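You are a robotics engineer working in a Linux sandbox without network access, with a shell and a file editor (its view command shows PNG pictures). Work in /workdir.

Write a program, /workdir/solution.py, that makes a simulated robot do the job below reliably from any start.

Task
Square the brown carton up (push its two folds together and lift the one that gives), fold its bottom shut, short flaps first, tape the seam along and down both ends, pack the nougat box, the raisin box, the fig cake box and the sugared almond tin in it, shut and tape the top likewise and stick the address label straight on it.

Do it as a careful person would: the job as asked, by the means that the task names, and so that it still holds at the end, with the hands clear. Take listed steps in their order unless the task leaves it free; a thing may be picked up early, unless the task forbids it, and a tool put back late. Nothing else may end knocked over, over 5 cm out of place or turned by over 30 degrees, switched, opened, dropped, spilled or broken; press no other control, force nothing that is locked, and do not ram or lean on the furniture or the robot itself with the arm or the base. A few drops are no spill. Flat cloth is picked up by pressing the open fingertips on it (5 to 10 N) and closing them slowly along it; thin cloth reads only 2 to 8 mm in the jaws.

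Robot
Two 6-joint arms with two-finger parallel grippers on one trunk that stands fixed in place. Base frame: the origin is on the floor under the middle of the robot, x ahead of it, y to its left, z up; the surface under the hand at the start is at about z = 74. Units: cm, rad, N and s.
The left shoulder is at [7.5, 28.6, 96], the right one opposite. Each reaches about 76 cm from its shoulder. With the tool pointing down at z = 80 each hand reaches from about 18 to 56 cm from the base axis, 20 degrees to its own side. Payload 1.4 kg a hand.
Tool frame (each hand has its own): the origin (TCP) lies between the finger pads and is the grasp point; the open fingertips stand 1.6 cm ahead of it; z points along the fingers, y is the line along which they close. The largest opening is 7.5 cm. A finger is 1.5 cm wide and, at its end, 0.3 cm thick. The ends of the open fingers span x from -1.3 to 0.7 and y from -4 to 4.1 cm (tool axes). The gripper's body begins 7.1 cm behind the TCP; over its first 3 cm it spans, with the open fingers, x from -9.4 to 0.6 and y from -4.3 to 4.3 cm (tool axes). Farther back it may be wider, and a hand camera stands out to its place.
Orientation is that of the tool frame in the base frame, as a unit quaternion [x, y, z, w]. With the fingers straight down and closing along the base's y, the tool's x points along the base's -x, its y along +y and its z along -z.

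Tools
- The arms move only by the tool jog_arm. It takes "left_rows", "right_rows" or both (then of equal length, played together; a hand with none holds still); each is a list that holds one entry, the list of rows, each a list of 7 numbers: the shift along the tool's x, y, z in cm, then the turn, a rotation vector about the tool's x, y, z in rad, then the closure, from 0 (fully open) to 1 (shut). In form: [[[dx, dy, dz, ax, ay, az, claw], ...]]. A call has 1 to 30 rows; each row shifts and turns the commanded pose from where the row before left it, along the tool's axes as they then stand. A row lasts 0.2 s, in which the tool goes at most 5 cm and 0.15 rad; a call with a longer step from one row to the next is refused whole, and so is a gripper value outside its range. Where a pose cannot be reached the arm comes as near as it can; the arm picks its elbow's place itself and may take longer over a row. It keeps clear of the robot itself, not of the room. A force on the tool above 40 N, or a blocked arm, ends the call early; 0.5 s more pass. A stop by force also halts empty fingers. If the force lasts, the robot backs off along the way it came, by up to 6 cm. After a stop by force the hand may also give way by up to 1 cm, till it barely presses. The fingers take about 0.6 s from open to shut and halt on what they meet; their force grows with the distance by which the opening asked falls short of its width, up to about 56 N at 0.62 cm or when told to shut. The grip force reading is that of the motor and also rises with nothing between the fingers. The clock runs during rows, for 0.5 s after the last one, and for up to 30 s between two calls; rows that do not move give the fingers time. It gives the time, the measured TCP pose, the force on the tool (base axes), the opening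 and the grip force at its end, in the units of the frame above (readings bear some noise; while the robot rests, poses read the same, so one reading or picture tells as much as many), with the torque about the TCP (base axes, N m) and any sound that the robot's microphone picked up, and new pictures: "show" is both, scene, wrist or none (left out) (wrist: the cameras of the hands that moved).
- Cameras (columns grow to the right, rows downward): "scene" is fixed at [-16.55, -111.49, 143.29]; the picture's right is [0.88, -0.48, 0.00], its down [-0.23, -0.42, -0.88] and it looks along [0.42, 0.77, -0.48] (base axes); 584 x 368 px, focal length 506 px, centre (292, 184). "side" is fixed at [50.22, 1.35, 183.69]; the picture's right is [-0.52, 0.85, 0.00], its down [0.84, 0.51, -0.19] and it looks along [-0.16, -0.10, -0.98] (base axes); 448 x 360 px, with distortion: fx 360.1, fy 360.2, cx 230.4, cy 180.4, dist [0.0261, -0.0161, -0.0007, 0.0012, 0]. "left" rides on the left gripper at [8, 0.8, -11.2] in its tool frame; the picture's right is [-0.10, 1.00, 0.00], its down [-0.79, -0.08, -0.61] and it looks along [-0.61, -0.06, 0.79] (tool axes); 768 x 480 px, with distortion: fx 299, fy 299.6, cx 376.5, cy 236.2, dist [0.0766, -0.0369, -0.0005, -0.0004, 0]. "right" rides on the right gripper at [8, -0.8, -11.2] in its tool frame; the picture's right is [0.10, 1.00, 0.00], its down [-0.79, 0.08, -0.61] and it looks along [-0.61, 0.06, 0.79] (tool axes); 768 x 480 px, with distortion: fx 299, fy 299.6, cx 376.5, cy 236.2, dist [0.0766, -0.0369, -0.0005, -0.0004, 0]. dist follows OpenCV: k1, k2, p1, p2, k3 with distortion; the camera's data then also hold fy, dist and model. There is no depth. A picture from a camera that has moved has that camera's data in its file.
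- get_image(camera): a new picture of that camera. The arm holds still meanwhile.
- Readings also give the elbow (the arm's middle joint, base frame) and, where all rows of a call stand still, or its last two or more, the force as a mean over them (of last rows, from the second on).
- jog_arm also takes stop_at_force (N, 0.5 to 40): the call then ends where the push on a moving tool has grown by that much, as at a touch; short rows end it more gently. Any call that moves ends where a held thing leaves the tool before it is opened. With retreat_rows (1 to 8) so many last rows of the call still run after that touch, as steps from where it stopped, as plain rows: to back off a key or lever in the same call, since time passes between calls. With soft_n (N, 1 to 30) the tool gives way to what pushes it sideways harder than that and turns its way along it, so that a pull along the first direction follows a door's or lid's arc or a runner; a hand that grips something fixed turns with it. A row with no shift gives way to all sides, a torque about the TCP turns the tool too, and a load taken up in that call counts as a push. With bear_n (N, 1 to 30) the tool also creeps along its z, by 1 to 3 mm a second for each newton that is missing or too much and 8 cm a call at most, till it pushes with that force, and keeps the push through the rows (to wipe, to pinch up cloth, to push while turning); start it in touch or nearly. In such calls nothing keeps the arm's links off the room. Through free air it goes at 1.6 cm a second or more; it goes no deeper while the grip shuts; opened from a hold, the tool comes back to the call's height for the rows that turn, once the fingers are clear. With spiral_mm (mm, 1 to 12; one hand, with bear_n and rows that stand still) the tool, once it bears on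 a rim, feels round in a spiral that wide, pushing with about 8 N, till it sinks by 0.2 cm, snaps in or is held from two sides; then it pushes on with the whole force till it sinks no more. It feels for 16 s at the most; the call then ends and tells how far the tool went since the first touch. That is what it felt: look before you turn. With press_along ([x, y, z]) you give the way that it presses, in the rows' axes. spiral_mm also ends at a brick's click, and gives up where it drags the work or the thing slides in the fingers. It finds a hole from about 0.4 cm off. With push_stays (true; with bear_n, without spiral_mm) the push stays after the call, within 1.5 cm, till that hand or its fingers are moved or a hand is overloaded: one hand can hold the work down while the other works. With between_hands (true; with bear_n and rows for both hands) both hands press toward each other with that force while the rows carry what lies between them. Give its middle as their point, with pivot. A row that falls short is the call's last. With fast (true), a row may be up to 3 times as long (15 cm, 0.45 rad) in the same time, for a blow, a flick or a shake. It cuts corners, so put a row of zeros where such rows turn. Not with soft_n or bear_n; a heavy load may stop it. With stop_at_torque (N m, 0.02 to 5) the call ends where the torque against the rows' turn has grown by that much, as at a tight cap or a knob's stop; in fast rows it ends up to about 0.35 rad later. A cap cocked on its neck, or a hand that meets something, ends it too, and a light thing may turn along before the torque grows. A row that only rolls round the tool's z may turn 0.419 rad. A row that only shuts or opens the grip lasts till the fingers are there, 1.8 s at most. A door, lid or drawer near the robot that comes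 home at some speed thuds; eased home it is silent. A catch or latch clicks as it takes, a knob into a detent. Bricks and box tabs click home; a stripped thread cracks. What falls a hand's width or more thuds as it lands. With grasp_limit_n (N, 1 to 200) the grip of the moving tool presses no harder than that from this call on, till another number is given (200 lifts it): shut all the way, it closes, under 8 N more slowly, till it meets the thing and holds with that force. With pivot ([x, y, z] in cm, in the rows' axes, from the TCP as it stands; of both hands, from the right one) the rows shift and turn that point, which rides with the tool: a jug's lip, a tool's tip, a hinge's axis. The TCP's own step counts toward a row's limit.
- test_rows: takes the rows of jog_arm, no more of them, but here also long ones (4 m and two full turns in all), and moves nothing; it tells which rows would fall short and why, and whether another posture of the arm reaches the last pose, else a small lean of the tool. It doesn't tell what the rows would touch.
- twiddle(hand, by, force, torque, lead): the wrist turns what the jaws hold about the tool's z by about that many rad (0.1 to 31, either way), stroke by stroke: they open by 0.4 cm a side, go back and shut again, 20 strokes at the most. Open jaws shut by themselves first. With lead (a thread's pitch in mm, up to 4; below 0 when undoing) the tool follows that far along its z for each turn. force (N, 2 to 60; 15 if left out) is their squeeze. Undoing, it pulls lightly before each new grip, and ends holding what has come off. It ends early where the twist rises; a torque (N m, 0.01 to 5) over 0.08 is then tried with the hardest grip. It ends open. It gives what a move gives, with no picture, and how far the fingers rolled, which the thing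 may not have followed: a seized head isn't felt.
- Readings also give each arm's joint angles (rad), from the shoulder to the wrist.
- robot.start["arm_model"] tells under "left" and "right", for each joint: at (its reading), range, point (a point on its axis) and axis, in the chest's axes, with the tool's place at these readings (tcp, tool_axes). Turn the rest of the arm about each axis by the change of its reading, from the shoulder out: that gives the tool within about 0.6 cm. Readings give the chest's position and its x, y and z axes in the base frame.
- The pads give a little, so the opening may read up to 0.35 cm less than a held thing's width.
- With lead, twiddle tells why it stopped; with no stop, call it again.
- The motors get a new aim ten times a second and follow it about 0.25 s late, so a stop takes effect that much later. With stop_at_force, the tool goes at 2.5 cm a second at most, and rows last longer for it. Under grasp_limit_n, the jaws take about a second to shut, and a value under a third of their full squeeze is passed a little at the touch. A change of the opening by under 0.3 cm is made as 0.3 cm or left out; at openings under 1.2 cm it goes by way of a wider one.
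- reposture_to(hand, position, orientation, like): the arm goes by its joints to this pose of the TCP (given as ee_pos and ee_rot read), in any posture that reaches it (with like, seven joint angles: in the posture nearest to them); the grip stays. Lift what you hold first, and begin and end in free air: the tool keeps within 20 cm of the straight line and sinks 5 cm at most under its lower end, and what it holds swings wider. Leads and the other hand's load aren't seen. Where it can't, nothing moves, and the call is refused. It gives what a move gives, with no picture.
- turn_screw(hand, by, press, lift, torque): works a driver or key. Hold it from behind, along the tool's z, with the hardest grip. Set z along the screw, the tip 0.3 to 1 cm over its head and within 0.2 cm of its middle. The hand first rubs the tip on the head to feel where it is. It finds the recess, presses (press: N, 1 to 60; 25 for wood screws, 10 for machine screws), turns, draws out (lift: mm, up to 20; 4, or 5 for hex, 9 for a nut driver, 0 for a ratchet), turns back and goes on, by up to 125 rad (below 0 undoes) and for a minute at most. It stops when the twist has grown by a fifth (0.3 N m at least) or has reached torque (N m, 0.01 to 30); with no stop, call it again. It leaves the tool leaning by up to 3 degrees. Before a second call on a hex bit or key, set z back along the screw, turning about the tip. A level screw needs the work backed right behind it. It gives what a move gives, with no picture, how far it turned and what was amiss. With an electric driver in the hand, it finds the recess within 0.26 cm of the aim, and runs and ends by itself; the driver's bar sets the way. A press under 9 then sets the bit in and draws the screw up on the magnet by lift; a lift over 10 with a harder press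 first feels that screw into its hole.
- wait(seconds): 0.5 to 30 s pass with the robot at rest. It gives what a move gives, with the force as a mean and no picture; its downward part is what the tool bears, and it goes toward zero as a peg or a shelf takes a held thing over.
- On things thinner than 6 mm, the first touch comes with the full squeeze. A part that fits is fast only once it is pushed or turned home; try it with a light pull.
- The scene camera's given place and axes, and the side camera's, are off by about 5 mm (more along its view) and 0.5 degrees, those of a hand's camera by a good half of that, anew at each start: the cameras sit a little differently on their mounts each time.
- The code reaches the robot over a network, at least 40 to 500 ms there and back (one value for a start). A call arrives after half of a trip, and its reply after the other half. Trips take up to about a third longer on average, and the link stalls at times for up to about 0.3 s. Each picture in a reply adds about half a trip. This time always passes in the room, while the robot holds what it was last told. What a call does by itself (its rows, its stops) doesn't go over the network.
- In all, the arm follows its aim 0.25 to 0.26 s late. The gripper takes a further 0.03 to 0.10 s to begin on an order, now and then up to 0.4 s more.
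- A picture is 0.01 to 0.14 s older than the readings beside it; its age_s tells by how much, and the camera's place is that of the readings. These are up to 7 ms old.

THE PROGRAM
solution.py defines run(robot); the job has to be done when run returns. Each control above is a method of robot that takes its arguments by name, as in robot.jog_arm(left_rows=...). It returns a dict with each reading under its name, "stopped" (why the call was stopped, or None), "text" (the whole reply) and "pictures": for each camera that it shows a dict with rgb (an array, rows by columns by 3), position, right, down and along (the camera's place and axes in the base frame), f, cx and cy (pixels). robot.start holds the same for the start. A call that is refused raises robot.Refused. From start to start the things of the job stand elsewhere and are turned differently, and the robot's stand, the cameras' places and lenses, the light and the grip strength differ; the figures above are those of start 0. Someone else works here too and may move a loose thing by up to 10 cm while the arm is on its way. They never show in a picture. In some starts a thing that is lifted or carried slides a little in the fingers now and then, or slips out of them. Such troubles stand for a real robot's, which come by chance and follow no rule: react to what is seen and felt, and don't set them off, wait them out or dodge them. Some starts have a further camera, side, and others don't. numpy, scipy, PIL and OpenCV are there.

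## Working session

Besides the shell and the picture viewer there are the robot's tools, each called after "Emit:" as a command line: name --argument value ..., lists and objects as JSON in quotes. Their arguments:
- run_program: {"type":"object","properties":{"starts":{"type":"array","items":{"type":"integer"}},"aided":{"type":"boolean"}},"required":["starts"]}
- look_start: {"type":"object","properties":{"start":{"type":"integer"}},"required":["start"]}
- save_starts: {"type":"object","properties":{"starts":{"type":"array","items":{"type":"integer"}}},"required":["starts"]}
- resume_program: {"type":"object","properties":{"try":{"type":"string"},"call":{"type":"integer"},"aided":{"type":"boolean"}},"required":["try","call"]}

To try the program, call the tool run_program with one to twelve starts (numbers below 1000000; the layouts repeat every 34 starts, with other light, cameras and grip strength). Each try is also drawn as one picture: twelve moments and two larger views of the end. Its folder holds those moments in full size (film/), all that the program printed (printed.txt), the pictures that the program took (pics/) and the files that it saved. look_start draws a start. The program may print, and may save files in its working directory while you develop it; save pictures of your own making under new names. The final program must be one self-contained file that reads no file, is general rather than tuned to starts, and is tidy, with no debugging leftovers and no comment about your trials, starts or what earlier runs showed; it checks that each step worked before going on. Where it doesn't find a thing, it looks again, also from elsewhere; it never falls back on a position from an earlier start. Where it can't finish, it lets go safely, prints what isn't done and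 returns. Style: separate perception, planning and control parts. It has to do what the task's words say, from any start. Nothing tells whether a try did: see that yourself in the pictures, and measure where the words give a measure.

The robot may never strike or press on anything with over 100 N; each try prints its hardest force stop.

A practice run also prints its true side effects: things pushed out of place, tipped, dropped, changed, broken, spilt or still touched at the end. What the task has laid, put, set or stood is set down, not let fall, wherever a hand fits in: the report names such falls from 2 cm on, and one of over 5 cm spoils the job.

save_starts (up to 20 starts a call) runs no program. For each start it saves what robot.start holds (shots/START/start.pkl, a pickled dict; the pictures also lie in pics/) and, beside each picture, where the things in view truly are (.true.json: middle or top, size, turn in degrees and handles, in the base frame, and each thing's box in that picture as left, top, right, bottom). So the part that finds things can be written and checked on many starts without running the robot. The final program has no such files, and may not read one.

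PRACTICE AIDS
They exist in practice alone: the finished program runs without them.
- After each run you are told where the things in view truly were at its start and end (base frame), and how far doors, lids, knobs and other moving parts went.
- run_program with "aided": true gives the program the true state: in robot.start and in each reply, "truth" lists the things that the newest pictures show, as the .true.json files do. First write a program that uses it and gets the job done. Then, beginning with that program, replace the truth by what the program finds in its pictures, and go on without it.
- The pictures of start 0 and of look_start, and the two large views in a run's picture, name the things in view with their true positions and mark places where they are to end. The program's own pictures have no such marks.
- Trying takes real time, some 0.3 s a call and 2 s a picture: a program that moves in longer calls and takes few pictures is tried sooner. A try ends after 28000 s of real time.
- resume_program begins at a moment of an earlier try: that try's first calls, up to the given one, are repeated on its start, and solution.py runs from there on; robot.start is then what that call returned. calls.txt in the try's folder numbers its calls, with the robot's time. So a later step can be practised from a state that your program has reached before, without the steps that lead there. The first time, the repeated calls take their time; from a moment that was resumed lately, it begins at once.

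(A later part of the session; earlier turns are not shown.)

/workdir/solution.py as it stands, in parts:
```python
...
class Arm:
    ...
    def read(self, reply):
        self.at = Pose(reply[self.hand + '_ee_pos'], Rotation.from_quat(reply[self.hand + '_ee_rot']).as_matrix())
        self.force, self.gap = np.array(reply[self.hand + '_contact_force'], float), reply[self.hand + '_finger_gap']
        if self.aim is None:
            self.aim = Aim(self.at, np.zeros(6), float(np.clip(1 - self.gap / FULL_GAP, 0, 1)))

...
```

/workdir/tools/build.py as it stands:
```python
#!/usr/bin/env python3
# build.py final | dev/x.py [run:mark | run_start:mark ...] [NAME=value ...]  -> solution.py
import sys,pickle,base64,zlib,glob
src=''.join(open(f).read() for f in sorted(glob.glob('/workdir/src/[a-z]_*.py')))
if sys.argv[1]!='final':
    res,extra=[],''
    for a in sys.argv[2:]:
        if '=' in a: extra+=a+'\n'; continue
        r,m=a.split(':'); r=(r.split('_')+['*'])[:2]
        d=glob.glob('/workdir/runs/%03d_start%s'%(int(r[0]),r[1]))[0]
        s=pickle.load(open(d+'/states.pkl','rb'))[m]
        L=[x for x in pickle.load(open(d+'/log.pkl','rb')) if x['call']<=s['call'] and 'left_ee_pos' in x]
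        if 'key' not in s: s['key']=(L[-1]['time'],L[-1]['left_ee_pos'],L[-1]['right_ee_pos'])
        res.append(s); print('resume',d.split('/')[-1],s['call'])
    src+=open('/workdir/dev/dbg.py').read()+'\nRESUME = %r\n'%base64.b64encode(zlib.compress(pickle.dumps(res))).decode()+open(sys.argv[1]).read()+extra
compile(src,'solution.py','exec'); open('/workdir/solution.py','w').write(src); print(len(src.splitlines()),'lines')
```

```bash
cd /workdir && ls && wc -l src/*.py
```

```text
dev
pics
runs
shots
solution.py
src
src_ctx21
start0
tools
view
   158 src/a_geometry.py
   105 src/b_arms.py
   103 src/c_shapes.py
   254 src/d_vision.py
   308 src/e_world.py
   143 src/f_room.py
   765 src/g_plans.py
   278 src/h_rig.py
    65 src/i_eyes.py
   659 src/j_skills.py
    61 src/k_job.py
  2899 total
```

```bash
cd /workdir && (timeout 500 python3 tools/dry.py "[27]" > /tmp/d27.txt 2>&1 &) ; timeout 500 python3 tools/dry.py "[19]" > /tmp/d19.txt 2>&1; sleep 5; tail -15 /tmp/d27.txt; tail -15 /tmp/d19.txt; cat tools/dry.py
```

```text
27 sim 1245 calls 515 pics 232 cpu 70 fig(36,31) nou(38,22) rai(49,28) sug(48,16) slidelr1.0 draw4/16!0 bring nou(38,17) bring draw4/16!0 | 
19 sim 1194 calls 487 pics 223 cpu 72 fig(31,32) nou(44,32) rai(31,23) sug(30,13) slidelr1.0 bring bring | 
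# dry.py "range(34)" [v]: the whole job on a kinematic stand-in, with true places
exec(open('/workdir/tools/vis.py').read())
import traceback
V=len(sys.argv)>2
class Fake:
    Refused=KeyError
    def __init__(s,k): s.start=pickle.load(open('/workdir/shots/%d/start.pkl'%[j for j in range(k%34,1000,34) if os.path.exists('/workdir/shots/%d/start.pkl'%j)][0],'rb'))
def note(s):
    if s.split(':')[0] not in [n.split(':')[0] for n in NOTES]: NOTES.append(s)
def jog(self,steps,options):
    global SIM,NC; SIM+=0.2*len(steps)+0.8; NC+=1; self.heard+='rip'
    where=sys._getframe(2).f_code.co_name; f=sys._getframe(2)
    while isinstance(f.f_locals.get('self'),(Rig,Eyes)): f=f.f_back
    tag='%s%d'%(f.f_code.co_name,f.f_lineno)+('<'+f.f_back.f_code.co_name if f.f_code.co_name in ('approach','roll') else '')
    for h in steps[0]:
        arm=self.arms[h]; q=np.array([solve_arm(h,s[h].pose)[0] for s in steps]); ms=[solve_arm(h,s[h].command) for s in steps]
        m=min(min(st,*(a-JOINT_LOW),*(JOINT_HIGH-a)) for a,st in ms)
        if m<0.0: note('%s %s J:%.2f'%(tag,h[0],m))
        if where!='travel':
            room=self.room(h,None,('carton',*[n for n in CUR if n in self.world.shapes])); room.others=None; g=room.gaps(q)
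            if g[:,:2].min()<-0.3: note('%s %s trunk:%.1f'%(tag,h[0],g[:,:2].min()))
            if g[:,3:].min()<0.2: note('%s %s thing:%.1f'%(tag,h[0],g[:,3:].min()))
        arm.aim=steps[-1][h]; arm.at=arm.aim.pose
        arm.gap=FULL_GAP*(1-arm.aim.claw) if arm.aim.claw<1 else f.f_locals.get('width',arm.gap if arm.weight else 0.3)
    a=arms_apart(*[np.array([solve_arm(h,s[h].command if h in s else self.arms[h].aim.command)[0] for s in steps]) for h in HANDS]).min()
    if a<1.5: note('%s apart:%.1f'%(tag,a))
Rig.jog=jog
_check=check
def check(c,t):
    if t!='the finger has missed the rim': _check(c,t)
def wait(self,t):
    global SIM; SIM+=t
Rig.wait=wait
Rig.skim=lambda self,h,way,reach,hover:(self.move(**{h:self.goal(h).shifted(way*1.8+Z*(TABLE+hover-(self.goal(h)@TIP)[2]))}),self.goal(h))[1]
def see(self,name,*hands,guesses=()):
    global NP; NP+=len(hands)+2
    if guesses: self.world.expect(name,*guesses[-1])
    return [1]
Rig.view=lambda *a:None; Eyes.see=see; Eyes.views=lambda *a:[]; World.colour=lambda s,v,p,pts:None if p=='white' else 1; World.update=lambda *a:True
def survey(self):
    o=oracle(S); 
    for n in o.shapes: self.world.put(n,o.shapes[n],o.belief[n],[.3]*3)
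    self.world.floor=TABLE; self.rest(*HANDS)
Eyes.survey=survey
Skill.insist=lambda self,step,*a:step(*a)
_take=Handling.take
def take(self,plan,*a):
    CUR[:]=[plan.thing]
    if plan.wants(self.world).max()>2.5: note('take %s lack:%.0f'%(plan.thing[:3],plan.wants(self.world).max()))
    _take(self,plan,*a)
Handling.take=take
_sd=Handling.set_down
def sd(self,plan):
    CUR[:]=[plan.thing]
    if plan.thing!='gun': DID.append('%s(%.0f,%.0f)%s'%(plan.thing[:3],*plan.place.p[:2],'!%.0f'%plan.lack if plan.lack>1.5 else ''))
    _sd(self,plan)
Handling.set_down=sd
_st=Sliding.stroke
_dr=Skill.draw
def dr(self,move,width):
    CUR[:]=[move.thing]
    if move.thing=='gun': DID.append('draw%.0f/%.0f!%.0f'%(move.start.gap(move.place)[0],57*move.start.gap(move.place)[1],move.lack))
    _dr(self,move,width)
Skill.draw=dr
def st(self,w):
    r=_st(self,w); DID.append('slide%s%.1f'%(''.join(h[0] for h in r.points),r.shares[-1]) if r else 'NOSLIDE'); return r
Sliding.stroke=st
_bo=Bringing.options.__func__
_way=Bringing.way
def way(self):
    if sys._getframe(1).f_code.co_name!='stances' and self.thing=='carton' and self.crowding(job.world).max()>2: note('carry %s:%.0f'%(sys._getframe(1).f_code.co_name,self.crowding(job.world).max()))
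    return _way(self)
Bringing.way=way
Bringing.options=classmethod(lambda c,*a:(DID.append('bring'),_bo(c,*a))[1])
_route=Room.route
def route(self,a,b,spare):
    t=time.time(); r=_route(self,a,b,spare)
    if r is None and V: print('     no route',self.hand,spare,'%.1fs'%(time.time()-t),'q',a,b,'gaps',*[np.r_[g[:3],g[3:-1].min(),g[-1]] for g in self.gaps(np.array([a,b]))])
    return r
Room.route=route
for S in eval(sys.argv[1]):
    NOTES,DID,CUR,SIM,NC,NP=[],[],[],0,0,0; t0=time.time(); job=Job(Fake(S))
    for words,action in job.steps():
        t=time.time(); s0=SIM
        if 'label' in words: CUR[:]=['feeder']
        try: action()
        except Trouble as e:
            tb=[f for f in traceback.extract_tb(e.__traceback__) if 'skills' in f.filename]
            NOTES.append('TROUBLE %s: %s (%s)'%(words,e,' '.join('%s%d'%(f.name,f.lineno) for f in tb))); break
        if V and words.startswith('find'): print({k:'%.0f %.0f %.0f !%.1f'%(*v.place.p[:2],v.place.yaw,v.lack) for k,v in vars(job.taping.schedule).items() if isinstance(v,Plan)})
        if V: print('   %-36s sim %3.0f cpu %.1f'%(words,SIM-s0,time.time()-t))
    print(S,'sim %.0f calls %d pics %d cpu %.0f'%(SIM,NC,NP,time.time()-t0),' '.join(DID),'|','; '.join(NOTES),flush=True)
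```

```bash
cd /workdir && cat src/k_job.py src/j_skills.py
```

```text
# ======================================================================================================================
# The job
# ======================================================================================================================
class Job:
    def __init__(self, robot):
        self.world = World()
        self.rig = Rig(robot, self.world)
        self.eyes = Eyes(self.rig, self.world)
        self.erecting, self.closing, self.filling, self.taping, self.sticking = self.skills = [
            skill(self.rig, self.eyes) for skill in (Erecting, Closing, Filling, Taping, Sticking)]

    def prepare(self):
        self.eyes.survey()
        schedule = Schedule(self.world)
        for skill in self.skills:
            skill.schedule = schedule

    def steps(self):
        """What is to be done, in words and as calls."""
        erecting, closing, filling, taping, sticking = self.skills
        step = lambda words, action, *arguments: (words, partial(action.__self__.insist, action, *arguments))
        shutting = lambda end, hinge: [
            step(f'crease one short {end} flap', closing.crease, hinge, 2),
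            step(f'crease the other short {end} flap', closing.crease, hinge, 0),
            step(f'fold the short {end} flaps', closing.fold_shorts, hinge),
            step(f'bend one long {end} flap in', closing.tuck, hinge),
            step(f'bend the other long {end} flap in', closing.turn_and_bend, hinge),
            step(f'fold the long {end} flaps', closing.fold_longs, hinge),
            step(f'tape the {end}', taping.tape, hinge),
            step('put the tape gun back', taping.put_back, hinge)]
        return [('find the things', self.prepare), ('clear the work area', filling.clear),
                step('square the carton up', erecting.square), step('stand it bottom up', erecting.upend),
                *shutting('bottom', BOTTOM_UP),
                step('lay it on its end', erecting.topple), step('stand it top up', erecting.right),
                *(step(f'pack the {name}', filling.pack, name) for name in Packing.SLOTS),
                *shutting('top', TOP_UP),
                step('take the label', sticking.peel), ('stick the label on', sticking.stick),
                ('clear the hands', partial(self.eyes.rest, *HANDS))]

    def let_go(self):
        """Sets down what the hands carry, and takes them out of the way."""
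        self.taping.back_off()
        actions = [partial(self.filling.park, name) if name in GOODS else self.taping.put_back for name in self.world.held]
        for action in actions + [partial(self.eyes.rest, hand) for hand in HANDS]:
            with contextlib.suppress(Trouble):
                action()


def run(robot):
    job = Job(robot)
    steps = job.steps()
    for done, (_, action) in enumerate(steps):
        try:
            action()
        except Trouble as trouble:
            job.let_go()
            print(f'Stopped: {trouble}. Not done: ' + '; '.join(words for words, _ in steps[done:-1]) + '.')
            return
    print('Done.')


# ======================================================================================================================
# Control: the steps of the job
# ======================================================================================================================
class Skill:
    """Steps that share the rig, the eyes and the schedule."""
    ATTEMPTS = 5

    def __init__(self, rig, eyes):
        self.rig, self.eyes, self.world = rig, eyes, rig.world
        self.schedule, self.guesses, self.attempt = None, [], 0

    @property
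    def flaps(self):
        return self.world.rest('carton')[1:]

    def insist(self, step, *arguments):
        """Takes a step; after trouble, frees the hands, looks again and takes it anew."""
        for self.attempt in range(self.ATTEMPTS):
            self.guesses = [self.world.guess('carton')]
            try:
                return step(*arguments)
            except Trouble:
                if self.attempt == self.ATTEMPTS - 1:
                    raise
            lost = self.back_off()
            self.eyes.seek('carton', self.guesses)
            for name in lost:
                self.recover(name)

    def recover(self, name):
        self.eyes.seek(name)

    def foresee(self, place=None, spread=0.8, flaps=(), **shape):
        """The carton is about to come to that place, with those flaps bent; after trouble it may or may not have."""
        self.world.expect('carton', place, spread, **shape)
        self.world.bent(dict(flaps))
        self.guesses.append(self.world.guess('carton'))

    def back_off(self):
        """Frees the hands from whatever they touch; what they carry stays in them. Gives the things that they have lost."""
        rig, world, lost = self.rig, self.world, []
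        for hand, arm in rig.arms.items():
            arm.point = TIP
            with contextlib.suppress(Trouble):
                if not self.eyes.resting(hand):
                    rig.lift(0.5, hand)
                    rig.move(**{hand: ()}, rest=4)
                for name, (_, grip) in [item for item in world.held.items() if item[1][0] == hand and arm.gap < 1]:
                    fallen = rig.at(hand) @ grip.inv()
                    world.expect(name, on_table(*fallen.p[:2], fallen.yaw), 2.5, rest=())
                    arm.carry()
                    lost.append(name)
                if arm.weight:
                    rig.move(**{hand: rig.at(hand).shifted(Z * np.clip(TABLE + 30 - rig.at(hand).p[2], 0, 7))}, speed=6)
                elif not self.eyes.resting(hand):
                    if arm.aim.claw == 1 and arm.gap > 0.12:
                        rig.move(**{hand: max(1 - (arm.gap + 2) / FULL_GAP, 0)}, rest=3)
                    rig.move(**{hand: [rig.at(hand).ahead(-4), rig.at(hand).ahead(-6).shifted(Z * 2)]}, speed=6)
        return lost

    def fitted(self, plan):
        """The plan, suited to where its thing now is."""
        plan = copy.copy(plan)
        plan.follow(self.world)
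        tune(self.world, [plan])
        return plan

    def approach(self, plan, stance, claw):
        """Brings the hands to stance(), which hangs on the plan; looks from there, and corrects both."""
        confirmed = False
        for _ in range(3):
            goals, believed = stance(), self.world.place(plan.thing)
            self.eyes.rest(*(hand for hand in HANDS if hand not in goals))
            order = sorted(goals, key=lambda hand: -self.rig.apart(hand, goals[hand]))
            if len(order) == 2 and self.rig.apart(order[0], goals[order[0]]) < 2:
                self.eyes.rest(order[1])
            for hand in order:
                self.rig.travel(hand, goals[hand], 1 if self.rig.arms[hand].weight else claw[hand] if isinstance(claw, dict) else claw)
            if not self.eyes.see(plan.thing, *goals) and not confirmed:
                self.eyes.seek(plan.thing)
                confirmed = norm(self.world.place(plan.thing).p - believed.p) < 1.5
            plan.follow(self.world)
            if all(norm(self.rig.goal(hand).p - pose.p) < 2 for hand, pose in stance().items()):
                return self.rig.reach(**stance())
        raise Trouble(f'the {plan.thing} does not keep its place')

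    def pinch(self, force, *hands):
        self.rig.grip(force, *hands)
        check(all(0.1 < self.rig.gap(hand) < 1.0 for hand in hands), 'a flap is not between the fingers')

    def draw(self, move, width):
        """Pinches a thing and draws it over the table to the move's place."""
        rig, hand = self.rig, move.hand
        self.approach(move, lambda: {hand: (move.start @ move.grip).ahead(-5)}, 1 - move.OPENING / FULL_GAP)
        rig.reach(**{hand: move.start @ move.grip})
        rig.grip(30, hand)
        check(abs(rig.gap(hand) / width - 1) < 0.7, f'the {move.thing} is not between the fingers')
        self.world.expect(move.thing, move.place, 1.0)
        self.guesses.append(self.world.guess('carton'))
        rig.reach(**{hand: move.way() + [move.place @ move.grip]}, speed=7)
        rig.move(**{hand: 1 - (width + 2.6) / FULL_GAP}, rest=3)
        rig.move(**{hand: (move.place @ move.grip).ahead(-5)})

    def bring(self, plan, hinge):
        """Draws the open carton to the plan's place, unless it stands well for it."""
        if not suits(self.world, plan):
            self.draw(best_of(self.world, Bringing.options(self.world, plan.place, hinge)), 0.5)


class Erecting(Skill):
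    """From the flat carton to one that stands with its bottom up, and from there, once that is taped, to one with its top up."""
    ATTEMPTS, hover = 8, 0.52

    def slide(self):
        rig, world = self.rig, self.world
        for _ in range(7):
            if suits(world, self.schedule.square, (1.8, 0.06)):
                return
            stroke = Sliding(self.schedule.square.place, start=world.place('carton')).stroke(world)
            check(stroke, 'the flat carton cannot be slid')
            self.approach(stroke, lambda: stroke.pressing(0, 4), 1)
            hands, end = list(stroke.points), stroke.shares[-1]
            rig.reach(**stroke.pressing(0, 2))
            rig.move(**stroke.pressing(0, 0.7, stroke.PRESS), speed=3)
            self.foresee(stroke.pose(end), 1.5)
            rig.move(**{hand: [stroke.pressing(share, 0.7, stroke.PRESS)[hand] for share in stroke.shares] for hand in hands}, speed=6)
            rig.track(**stroke.pressing(end, 0.7, stroke.PRESS), tries=2)
            rig.lift(5, *hands)
            check(self.eyes.see('carton', *hands), 'the flat carton is not to be seen')

    def square(self):
        plan = self.fitted(self.schedule.square)
        if plan.opened <= plan.AJAR:
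            if plan.opened < 7:
                self.world.expect('carton', rest=())
                self.slide()
            plan = self.fitted(plan)
            self.crack(plan)
        if abs(plan.opened - 90) > 8:
            self.raise_wall(plan)
        check(abs(self.world.rest('carton')[0]) < 12, 'the carton does not stay square')

    def pin_rim(self, plan):
        """Runs the left finger against the upper flap's edge and presses on the rim before it; gives that pose.
        Its height, against that at which it presses on the table, tells what it has met."""
        rig, ahead = self.rig, plan.fold.R[:, 0]

        def press(pose):
            rig.move(left=[pose, Push(pose, ahead - Z * 6.5, plan.RIM_TIP)], speed=2, rest=2)
            rig.relax('left')
            pose = pose.shifted(Z * (rig.at('left') @ plan.RIM_TIP - pose @ plan.RIM_TIP))
            rig.move(left=Push(pose, ahead - Z * 11, plan.RIM_TIP), speed=2, rest=2)
            return pose, (rig.at('left') @ plan.RIM_TIP)[2]

        table = press(plan.rim(-9.6, -0.1))[1]
        rig.move(left=[plan.rim(-9.6, 0), plan.rim(-9.3, 1.3)])
        rig.skim('left', ahead, 2.8, self.hover)
        pinned, level = press(rig.goal('left').shifted(ahead * 0.6 - Z * 0.65))
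        height = level - table
        self.hover = np.clip(self.hover + 0.12 * (height <= 0.12) - 0.15 * (height >= 0.5), 0.25, 0.85)
        check(0.12 < height < 0.5, 'the finger has missed the rim')
        return pinned

    def crack(self, plan):
        """Pins the lower side by the rim of a flap, feels for the right fold, pushes it in and raises it part way."""
        rig, ahead = self.rig, lambda distance: plan.fold.R[:, 0] * distance
        self.approach(plan, lambda: dict(left=plan.rim(-9.6, 2.5), right=plan.crack(0, 0, (-17.2, 2.5))), 0)
        rig.move(left=plan.rim(-9.6, 1.0), right=plan.crack(0, 0, (-16.7, 1.3)))
        pinned = self.pin_rim(plan)
        met = rig.skim('right', plan.fold.R[:, 1], 3.6, 0.3)
        check(met, 'the fold was not felt')
        flat, force = (plan.fold.inv() @ met @ plan.LOWER_TIP)[1:] - (0, 0.1), 1.15 + 0.08 * self.attempt
        rig.move(right=plan.crack(0, force, flat), speed=2.5)
        rig.move(right=[plan.crack(angle, force, flat) for angle in (5, 15, 25, 35, 45, 56)], speed=4, rest=10)
        rig.move(right=[plan.crack(44, 0, flat), plan.crack(30, 0, flat - (0.5, 0)), plan.crack(25, 0, flat - (3, 0))], speed=6)
        rig.move(left=[pinned.shifted(Z * 0.6), pinned.shifted(ahead(-2.8) + Z), pinned.shifted(ahead(-5.5) + Z * 2)], speed=6)
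        self.foresee(rest=[70])
        self.world.belief.loosen('carton', (0, 0, 0, 8))

    def raise_wall(self, plan):
        """Pins the lower side, and bends the walls well past square till they stay square."""
        rig, world = self.rig, self.world
        self.approach(plan, lambda: dict(left=plan.pin(-9, 1.8), right=plan.under(plan.opened)), 1)
        check(plan.opened > plan.AJAR, 'the flat carton has not opened')
        pinned, first = plan.pin(-5.7, 0.6), min(plan.opened, 87) - 9
        rig.reach(left=plan.pin(-6.1, 1.5), speed=4)
        rig.move(left=[pinned, Push(pinned, Z * -9, plan.LEFT_TIP)], speed=3, rest=2)
        rig.move(right=[plan.lift(angle) for angle in (first, 13, 25, 45, 65, 87) if angle >= first], speed=7)
        self.guesses = [(plan.place, 1.0, lying_carton, [shear]) for shear in (80, 60, 40, 20, 5)]
        for attempt in range(4):
            rig.move(right=[plan.lift(angle) for angle in np.linspace(87, 138, 4)], rest=10)
            rig.move(right=[plan.lift(angle, 0) for angle in (125, 105, 87, 68)], rest=2)
            if attempt:
                check(self.eyes.see('carton', *HANDS, guesses=self.guesses), 'the carton is not to be seen')
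                if not 6 < world.rest('carton')[0] < 25:
                    break
        rig.move(left=[pinned.shifted(Z * 0.6), pinned.ahead(-3).shifted(Z * 0.6), pinned.ahead(-7).shifted(Z)], speed=5)

    def upend(self):
        self.roll_up(self.schedule.upend, BOTTOM_UP)

    def right(self):
        self.roll_up(self.schedule.right, TOP_UP)

    def roll_up(self, plan, hinge):
        """Rolls the lying carton onto its far end by its side flaps, taking a new grip half way."""
        rig, world = self.rig, self.world
        if len(world.rest('carton')) == 5:
            return
        if self.fitted(plan).lack > max(plan.lack + 1, 4.5):
            self.draw(best_of(world, self.fitted(plan).bringings(world.place('carton'), plan.start)), 0.5)
        plan = self.fitted(plan)
        self.approach(plan, lambda: plan.rolled(0, False, 0, 3.6), 0.55)
        rig.reach(**plan.rolled(0, False), speed=5)
        self.pinch(10, *HANDS)
        self.foresee(plan.end @ Pose(X * -4) @ plan.mouth.inv() @ world.place('carton'))
        self.foresee(plan.place, 1.2, shape=partial(standing_carton, hinge), rest=np.zeros(5))
        rig.both([plan.rolled(turn, False, 0.8) for turn in range(10, 50, 10)] + [plan.rolled(50, False, 0.3)])
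        for hand in HANDS:
            rig.move(**{hand: 0.6}, rest=2)
            rig.reach(**{hand: plan.rolled(50, True, 0.3)[hand]}, speed=8)
            self.pinch(10, hand)
        rig.both([plan.rolled(turn, True, 1.0) for turn in range(60, 91, 10)] + [plan.rolled(90, True)], rest=2)
< truncated lines 287-420 >
... = copy.copy(self.schedule.seal[hinge])
        near = (self.world.place('carton').gap(plan.place) < vec(2.6, 0.2)).all()
        if self.flaps[3] > plan.BENT and near and (self.attempt != 1 or suits(self.world, plan)):
            return
        self.restore(hinge, self.schedule.tuck, self.schedule.seal)
        plan.follow(self.world)
        self.take_long(plan, 3, self.schedule.seal[hinge].place)
        self.bend_long(plan, 3, 25, 50, 70)
        self.leave_long(plan, 3)

    def fold_longs(self, hinge):
        self.turn_and_bend(hinge)
        station = self.schedule.seal[hinge]
        plan = self.fitted(station)
        self.fold(plan, plan.longs, 6.5, (45, 62, 74, 75, 84), {1: 51, 3: 51}, station.place)
        check(self.attempt > 1 or suits(self.world, station), 'the carton has left its place')


class Handling(Skill):
    """Takes things up, and sets them down."""

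    def take(self, plan, force, width, weight, balls):
        rig, hand = self.rig, plan.hand
        self.world.expect(plan.thing)
        self.approach(plan, lambda: {hand: plan.hover}, 0)
        rig.reach(**{hand: plan.pose.shifted(Z * 2).ahead(-0.7)})
        rig.reach(**{hand: plan.pose}, speed=4)
        rig.grip(force, hand)
        check(abs(rig.gap(hand) - width) < 0.7, f'the {plan.thing} is not between the fingers')
        rig.arms[hand].carry(weight, plan.grip.inv() @ (Z * 2.5), balls)
        self.world.take(plan.thing, hand, plan.grip)
        rig.move(**{hand: plan.pose.shifted(Z * 8)})

    def lower(self, hand, way):
        """Lowers what the hand carries along the way, and stops holding its weight."""
        rig = self.rig
        for pose in way[:-1]:
            rig.move(**{hand: pose}, speed=7)
            check(norm(rig.arms[hand].error) < 2.0, 'something is in the way')
            check(rig.gap(hand) > 1, 'the jaws are empty')
            rig.settle(hand, within=0.3, tries=1)
        rig.move(**{hand: way[-1]}, speed=3)
        rig.arms[hand].carry()
        rig.move(**{hand: ()})

    def set_down(self, plan):
        rig, hand = self.rig, plan.hand
        pose = plan.place @ self.world.place(plan.thing).inv()
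        rig.travel(hand, pose.shifted(Z * 7))
        self.lower(hand, [pose.shifted(Z * z) for z in (2, 0.1)])
        self.world.expect(plan.thing, plan.place, rest=())
        rig.move(**{hand: 0}, rest=3)
        rig.move(**{hand: [pose.shifted(Z * 2).ahead(-0.7), pose.shifted(Z * 3).ahead(-4)]})


class Filling(Handling):
    """Moves the goods out of the way, and later into the carton."""

    def take_goods(self, plan):
        ware = self.world.shapes[plan.thing]
        self.take(plan, 18 if plan.thing == TIN else 14, ware.size[1], 1.2, goods_load(ware, plan.grip))

    def shows_inside(self, name):
        plan = copy.copy(self.schedule.pack)
        plan.follow(self.world)
        self.rig.travel('left', plan.above(name), 0, [name])
        return (self.world.colour([self.rig.view('left')], GOODS[name].paint, plan.floor()) or 0) > 0.015

    def recover(self, name):
        """Finds a thing that has left the jaws. It is packed if it shows in the carton, or was over it and shows nowhere else."""
        world = self.world
        if world.shapes['carton'] is lying_carton:
            return self.eyes.seek(name)
        if not self.shows_inside(name):
            with contextlib.suppress(Trouble):
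                self.eyes.seek(name)
            if footprint(world.place('carton')).distance(world.place(name).p + Z) > 0:
                return
        world.remove(name)

    def any_grip(self, name):
        grips = [goods_grip(self.world.shapes[name], cos_sin(tilt)[1] + along, tilt) for along in (0, -1.5, 1.5)[:1 if name == TIN else 3]
                 for tilt in (0, 15, -15, 30, 45, 60)]
        return best_of(self.world, Fetching.options(self.world, name, grips))

    def park(self, name, for_long=True):
        world = self.world
        if name not in world.held:
            if for_long and not self.schedule.in_the_way(world, name):
                return
            self.take_goods(self.any_grip(name))
        self.set_down(self.schedule.parking(world, name, for_long))

    def clear(self):
        """Parks the goods that are in the way, those first that are easiest to take."""
        waiting = set(GOODS)
        while names := [name for name in sorted(waiting) if self.schedule.in_the_way(self.world, name)]:
            name = min(names, key=lambda name: self.any_grip(name).lack)
            self.insist(self.park, name)
            waiting.remove(name)

    def pack(self, name):
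        rig, world, plan = self.rig, self.world, copy.copy(self.schedule.pack)
        if name not in world.shapes:
            return
        if world.swing(name) > plan.SWING:
            self.park(name, for_long=False)
        if name not in world.held:
            self.bring(plan, TOP_UP)
            if self.schedule.packing_grip(world, name).lack > 2.5:
                self.park(name, for_long=False)
            self.take_goods(self.schedule.packing_grip(world, name))
        plan.follow(world)
        world.expect('carton', spread=0.4)
        self.approach(plan, lambda: dict(left=plan.above(name)), 1)
        check(world.swing(name) <= plan.SWING, f'the {name} has swung round in the jaws')
        way = [foot @ plan.grip(name) for foot in plan.way(name)]
        self.lower('left', way[1:])
        world.expect(name, plan.way(name)[-1], rest=())
        rig.move(left=1 - (world.shapes[name].size[1] + 0.9) / FULL_GAP, rest=3)
        rig.move(left=way[-2::-1])
        self.recover(name)
        check(name not in world.shapes, f'the {name} is not in the carton')


class Taping(Handling):
    """Rolls the tape up the far wall, along the seam and down the near wall, while the left hand holds the carton."""
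    origin = None

    @property
    def parted(self):
        return self.rig.heard.rfind('snap') > self.rig.heard.rfind('rip')

    def roll(self, plan, *way, tries=1):
        """Leads the roller along the way; gives what it lacks of the end, in the carton's axes."""
        arm = self.rig.arms['right']
        arm.point = plan.grip.inv().p
        if way[1:]:
            self.rig.move(right=[plan.roller(*at) for at in way[:-1]], speed=4)
        self.rig.track(tries, 0.4, 4, right=plan.roller(*way[-1]))
        error, arm.point = arm.error, TIP
        return error @ plan.place.R

    def roll_on_wall(self, plan, *way):
        """The same against an end wall, which may give way: the plan moves along with it, by the distance given back."""
        lack = self.roll(plan, *way)[0]
        self.rig.arms['right'].aim.trim -= 0.8 * lack * plan.place.R[:, 0]
        plan.place = plan.place @ Pose(X * -lack)
        return -lack

    def watch(self, plan, *hands):
        """Looks where the shut carton has got to."""
        self.foresee(plan.place, rest=(self.world.rest('carton')[0], 90, 88, 90, 88))
        if self.eyes.see('carton', *hands):
            plan.follow(self.world)

    def take_gun(self, plan):
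        """Takes the gun up, drawing it nearer first if it lies too far off for the grip."""
        place = self.world.place('gun')
        fetch, self.origin = best_of(self.world, plan.gun_fetches(place), 1.5), self.origin or place
        if norm(fetch.place.p - place.p) > 1:
            self.draw(best_of(self.world, Drawing.options(fetch.place, place)), HANDLE_WIDTH)
        self.take(fetch, 200, HANDLE_WIDTH, 4.0, plan.gun_load())

    def tape(self, hinge):
        rig, world, plan = self.rig, self.world, self.fitted(self.schedule.seal[hinge])
        if 'gun' not in world.held:
            self.take_gun(plan)
        world.expect('carton', spread=0.4)
        self.approach(plan, lambda: dict(left=plan.weigh(7), right=plan.roller(plan.END + 1.8, 3, 36)), 0.2)
        for z, force in ((3.6, 1), (2, 7), (0.2, plan.WEIGHT)):
            error = rig.track(2, left=plan.weigh(z, force))
        check(error < 1.5, 'the long flaps do not lie flat')
        felt = copy.copy(plan)
        self.lay_far_leg(felt)
        self.lay_far_half(plan, felt)
        self.lay_near_half(felt)
        self.push_on(felt, plan.pushed.place)
        self.lay_near_leg(felt)
        world.expect('carton', spread=1.0)
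        views = self.eyes.see('carton', 'left')
        check(views and min(self.flaps[1::2]) > 75, 'the tape does not hold the flaps')

    def lay_leg(self, plan, side, stops, forces):
        """Rolls along the far (1) or near (-1) wall by the stops (z, slope), ever harder till the tape is heard running."""
        wall, off = side * plan.END, side * (plan.END + 1.0)
        for force in forces:
            self.roll(plan, (off, *stops[0]), tries=3)
            self.rig.heard, yielded = '', 0.0
            for stop in (stops[0], *stops):
                yielded += self.roll_on_wall(plan, (wall, *stop, -side * force * (1 if abs(yielded) < 3 else 0.6)))
            if 'rip' in self.rig.heard:
                return
            self.roll(plan, (off + side * 0.5, *stops[-1]))
        raise Trouble('the tape does not take on an end wall')

    def lay_far_leg(self, plan):
        end, r = plan.END, plan.ROLLER
        self.roll(plan, (end + 1.8, 1, 28), (end + 1.8, 1 - plan.leg, 18))
        self.lay_leg(plan, 1, [(-plan.leg, 10), (-0.6 * plan.leg, 13), (-1.2, 20)], (4, 6, 8))
        self.roll(plan, (end + 0.3, 0.3, 28), tries=2)
        self.watch(plan, *HANDS)
        self.roll(plan, (end - 0.2 * r, r, 32), (end - r - 1.4, r + 0.5, 33, -2), tries=2)

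    def lay_seam(self, plan, *stops):
        for x, slope, press in stops:
            lack = self.roll(plan, (x, plan.ROLLER, slope, -2, press))
            if lack[0] < -1.2:
                self.rig.relax('right')
                self.roll(plan, (x - lack[0], plan.ROLLER + 0.9, slope, -2), (x, plan.ROLLER + 0.9, slope, -2), tries=2)
                lack = self.roll(plan, (x, plan.ROLLER, slope, -2, press))
            check(abs(lack[1]) < 2.2 and lack[2] < 1.8, 'the roller has left the seam')
        check('rip' in self.rig.heard and 'snap' not in self.rig.heard, 'the tape does not run')
        self.rig.heard = ''

    def lay_far_half(self, held, plan):
        """Rolls up to the left hand, which then lets go and looks where the carton is."""
        edge, stop = plan.END - plan.ROLLER, (plan.place.inv() @ held.place).p[0] + held.HALFWAY
        self.rig.heard = ''
        self.lay_seam(plan, (edge - 1.8, 30, 4), ((edge + stop) / 2 - 0.5, 23, 6), (stop, 17, 6))
        self.rig.move(left=held.release())
        self.watch(plan, *HANDS)

    def lay_near_half(self, plan):
        end, r = plan.END, plan.ROLLER
        self.lay_seam(plan, (-2, 28, 6), (-6.7, 39, 6), (r + 0.8 - end, 42, 5))
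        self.roll(plan, (r + 0.6 - end, r + 0.6, 42), tries=3)
        self.roll(plan, (-end - 0.5, r, 42), (-end - 0.6, -0.8, 43))
        self.roll(plan, (-end - 0.5, -1.6, 43), tries=3)

    def push_on(self, plan, goal):
        """Pushes the carton on with the roller, to where the gun has room at the near wall."""
        start, distance = plan.place, (plan.place.inv() @ goal.p)[0]
        for share in np.linspace(0, 1, 6):
            plan.place = start @ Pose(X * distance * share)
            self.roll(plan, (-plan.END, -1.7 - 0.5 * share, 44 + 11 * share, plan.drag))
        self.foresee(plan.place)

    def lay_near_leg(self, plan):
        """Rolls down the near wall while the left hand holds the carton, and tips the blade against it."""
        rig, end, leg = self.rig, plan.END, plan.leg
        rig.travel('left', plan.side_hold(4), 1)
        rig.reach(left=plan.side_hold(2))
        rig.move(left=plan.side_hold(0.2, plan.WEIGHT), speed=4)
        self.watch(plan, 'left')
        check(not self.parted, 'the tape has parted')
        self.lay_leg(plan, -1, [(-2, 55), (-1 - leg / 2, 55), (-leg, 55)], (6, 8.5, 11))
        for slope in (44, 37, 30):
            if not self.parted:
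                self.roll(plan, (-end, -leg, slope, 4))
        self.roll(plan, (-end - 3.8, -leg, 35), (-end - 3.8, 2, 35))
        self.world.expect('carton', plan.place)
        rig.move(left=[plan.side_hold(1), plan.side_hold(3).ahead(-10)])

    def put_back(self, hinge=TOP_UP):
        """Lays the gun down as near its first place as the grip allows and, after its last use, pushes it all the way there."""
        world, plan = self.world, copy.copy(self.schedule.seal[hinge])
        if 'gun' in world.held:
            plan.follow(world)
            self.set_down(best_of(world, plan.gun_fetches(self.origin), 1.0))
        if hinge == TOP_UP and (self.origin.gap(world.place('gun')) > vec(3.2, 0.3)).any():
            self.draw(best_of(world, Drawing.options(self.origin, world.place('gun'))), HANDLE_WIDTH)


class Sticking(Skill):
    """Takes the label off its feeder and sticks it on the lid."""
    peeled = None

    def peel(self):
        rig, world = self.rig, self.world
        plan = self.peeled = best_of(world, (self.fitted(Peeling(roll=roll)) for roll in (90, -90)), 1.8)
        world.expect('feeder')
        self.approach(plan, lambda: dict(left=plan.pinch(5.5, 1)), 0.6)
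        rig.reach(left=plan.pinch(2.6, 0.2), speed=5)
        rig.reach(left=plan.pinch(), speed=4)
        rig.grip(40, 'left')
        rig.move(left=plan.way(), speed=4)
        patch = np.array([(x, y, FEEDER_HEIGHT + 0.05) for x in np.arange(-1, 4.5) for y in np.arange(-2.5, 3)])
        check((world.colour(self.eyes.views('left'), 'white', plan.place @ patch) or 0) < 0.3, 'the label is still on the feeder')
        rig.arms['left'].carry(0.02, TIP, np.array([(0, 0, 4, 4.0), (0, 0, 8, 4.0)]))

    def stick(self):
        rig, world = self.rig, self.world
        plan = self.fitted(Labelling(yaw=self.peeled.yaw, roll=self.peeled.roll))
        world.expect('carton', spread=0.4)
        self.approach(plan, lambda: dict(left=plan.lay(-2.6, 9), right=plan.sweep(4, 4, 0, 9)), 1)
        rig.reach(left=[plan.lay(x, z) for x, z in ((-2.6, 6.2), (-3.5, 4), (-4.1, 2), (-4.3, 0.9))], speed=3)
        rig.reach(right=[plan.sweep(3.5, 2.5), plan.sweep(3.5, 0.8)])
        rig.move(right=[plan.sweep(3.5, 0), plan.sweep(3.5, 0, 5)], speed=3, rest=2)
        rig.move(right=plan.sweep(1, 0, 5), speed=3)
        rig.arms['left'].carry()
        rig.move(left=(plan.lay(-4.3, 1.3), 0.85), rest=4)
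        rig.move(left=[plan.lay(-7.4, 1.3), plan.lay(-9.9, 3.5)], speed=3)
        self.eyes.rest('left')
        rig.move(right=plan.sweep(-5, 0, 5), speed=3)
        rig.lift(6, 'right')
        spot = plan.place @ plan.SPOT
        world.put('label', partial(label_blocks, spot.p[2] - TABLE + 0.1), (*spot.p[:2], spot.yaw), (1.5, 1.0, 4.0))
        views = self.eyes.views(*HANDS)
        check(world.update(views, 'label') and world.update(views, 'carton'), 'the label is not on the lid')
        check(abs(wrap(world.place('label').yaw - world.place('carton').yaw)) < 8, 'the label is askew')
```

```bash
cd /workdir && python3 tools/build.py dev/x_job.py STOP=None PATIENCE=9 && wc -l solution.py && python3 -c "import ast;ast.parse(open('solution.py').read())" && cat dev/x_job.py && df -h /workdir | tail -1 && free -m | head -2
```

```text
3069 lines
3069 solution.py
STOP = None
REPLAN = 0
PATIENCE = 1
TROUBLES = [0]
_back_off = Skill.back_off
def _dback(self):
    TROUBLES[0] += 1
    say('RETRY after', str(sys.exc_info()[1]))
    if TROUBLES[0] > PATIENCE: raise SystemError('out of patience')
    return _back_off(self)
Skill.back_off = _dback
def run(robot):
    job = Job(robot); _truths(robot.start)
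    since = restore(job)
    if since and int(since) > 0:
        S = job.taping.schedule
        for p in [*vars(S).values(), *S.seal.values(), *S.tuck.values()]:
            if isinstance(p, Plan):
                for k, (usual, _) in p.FREE.items(): vars(p).setdefault(k, usual)
    if since and REPLAN:
        S = job.taping.schedule
        for hinge, x, sequel in ((BOTTOM_UP, 45, Toppling.starting), (TOP_UP, 47, Labelling))[(int(since) > 8) + (int(since) > 22):]:
            S.seal[hinge] = Sealing(on_table(x, -12, 0), hinge=hinge, sequel=sequel); tune(job.world, [S.seal[hinge]], vec(5, 6, 10))
        if int(since) <= 12:
            S.topple = Toppling(on_table(51, -4, 0), start=S.seal[BOTTOM_UP].pushed.place @ Pose(X)); tune(job.world, [S.topple], vec(5, 6, 10))
            S.right = Righting(on_table(44, -4, 10), start=S.topple.place); tune(job.world, [S.right], vec(5, 6, 10))
    try:
        for i, (words, action) in enumerate(job.steps()):
            if since and i < int(since): continue
            if i == STOP: break
            mark(job, str(i)); say('>>', words)
            action()
        else:
            print('Done.')
    except Exception as e:
        say('END', i, words, repr(e)[:200], ' '.join('%s:%d' % (f.name, f.lineno) for f in traceback.extract_tb(e.__traceback__)[-5:]), loud=True)
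    mark(job, 'end' if i != STOP else str(i))
/dev/vda        252G  7.9G   74G  10% /
               total        used        free      shared  buff/cache   available
Mem:            3984         390        3340          13         499        3594
```

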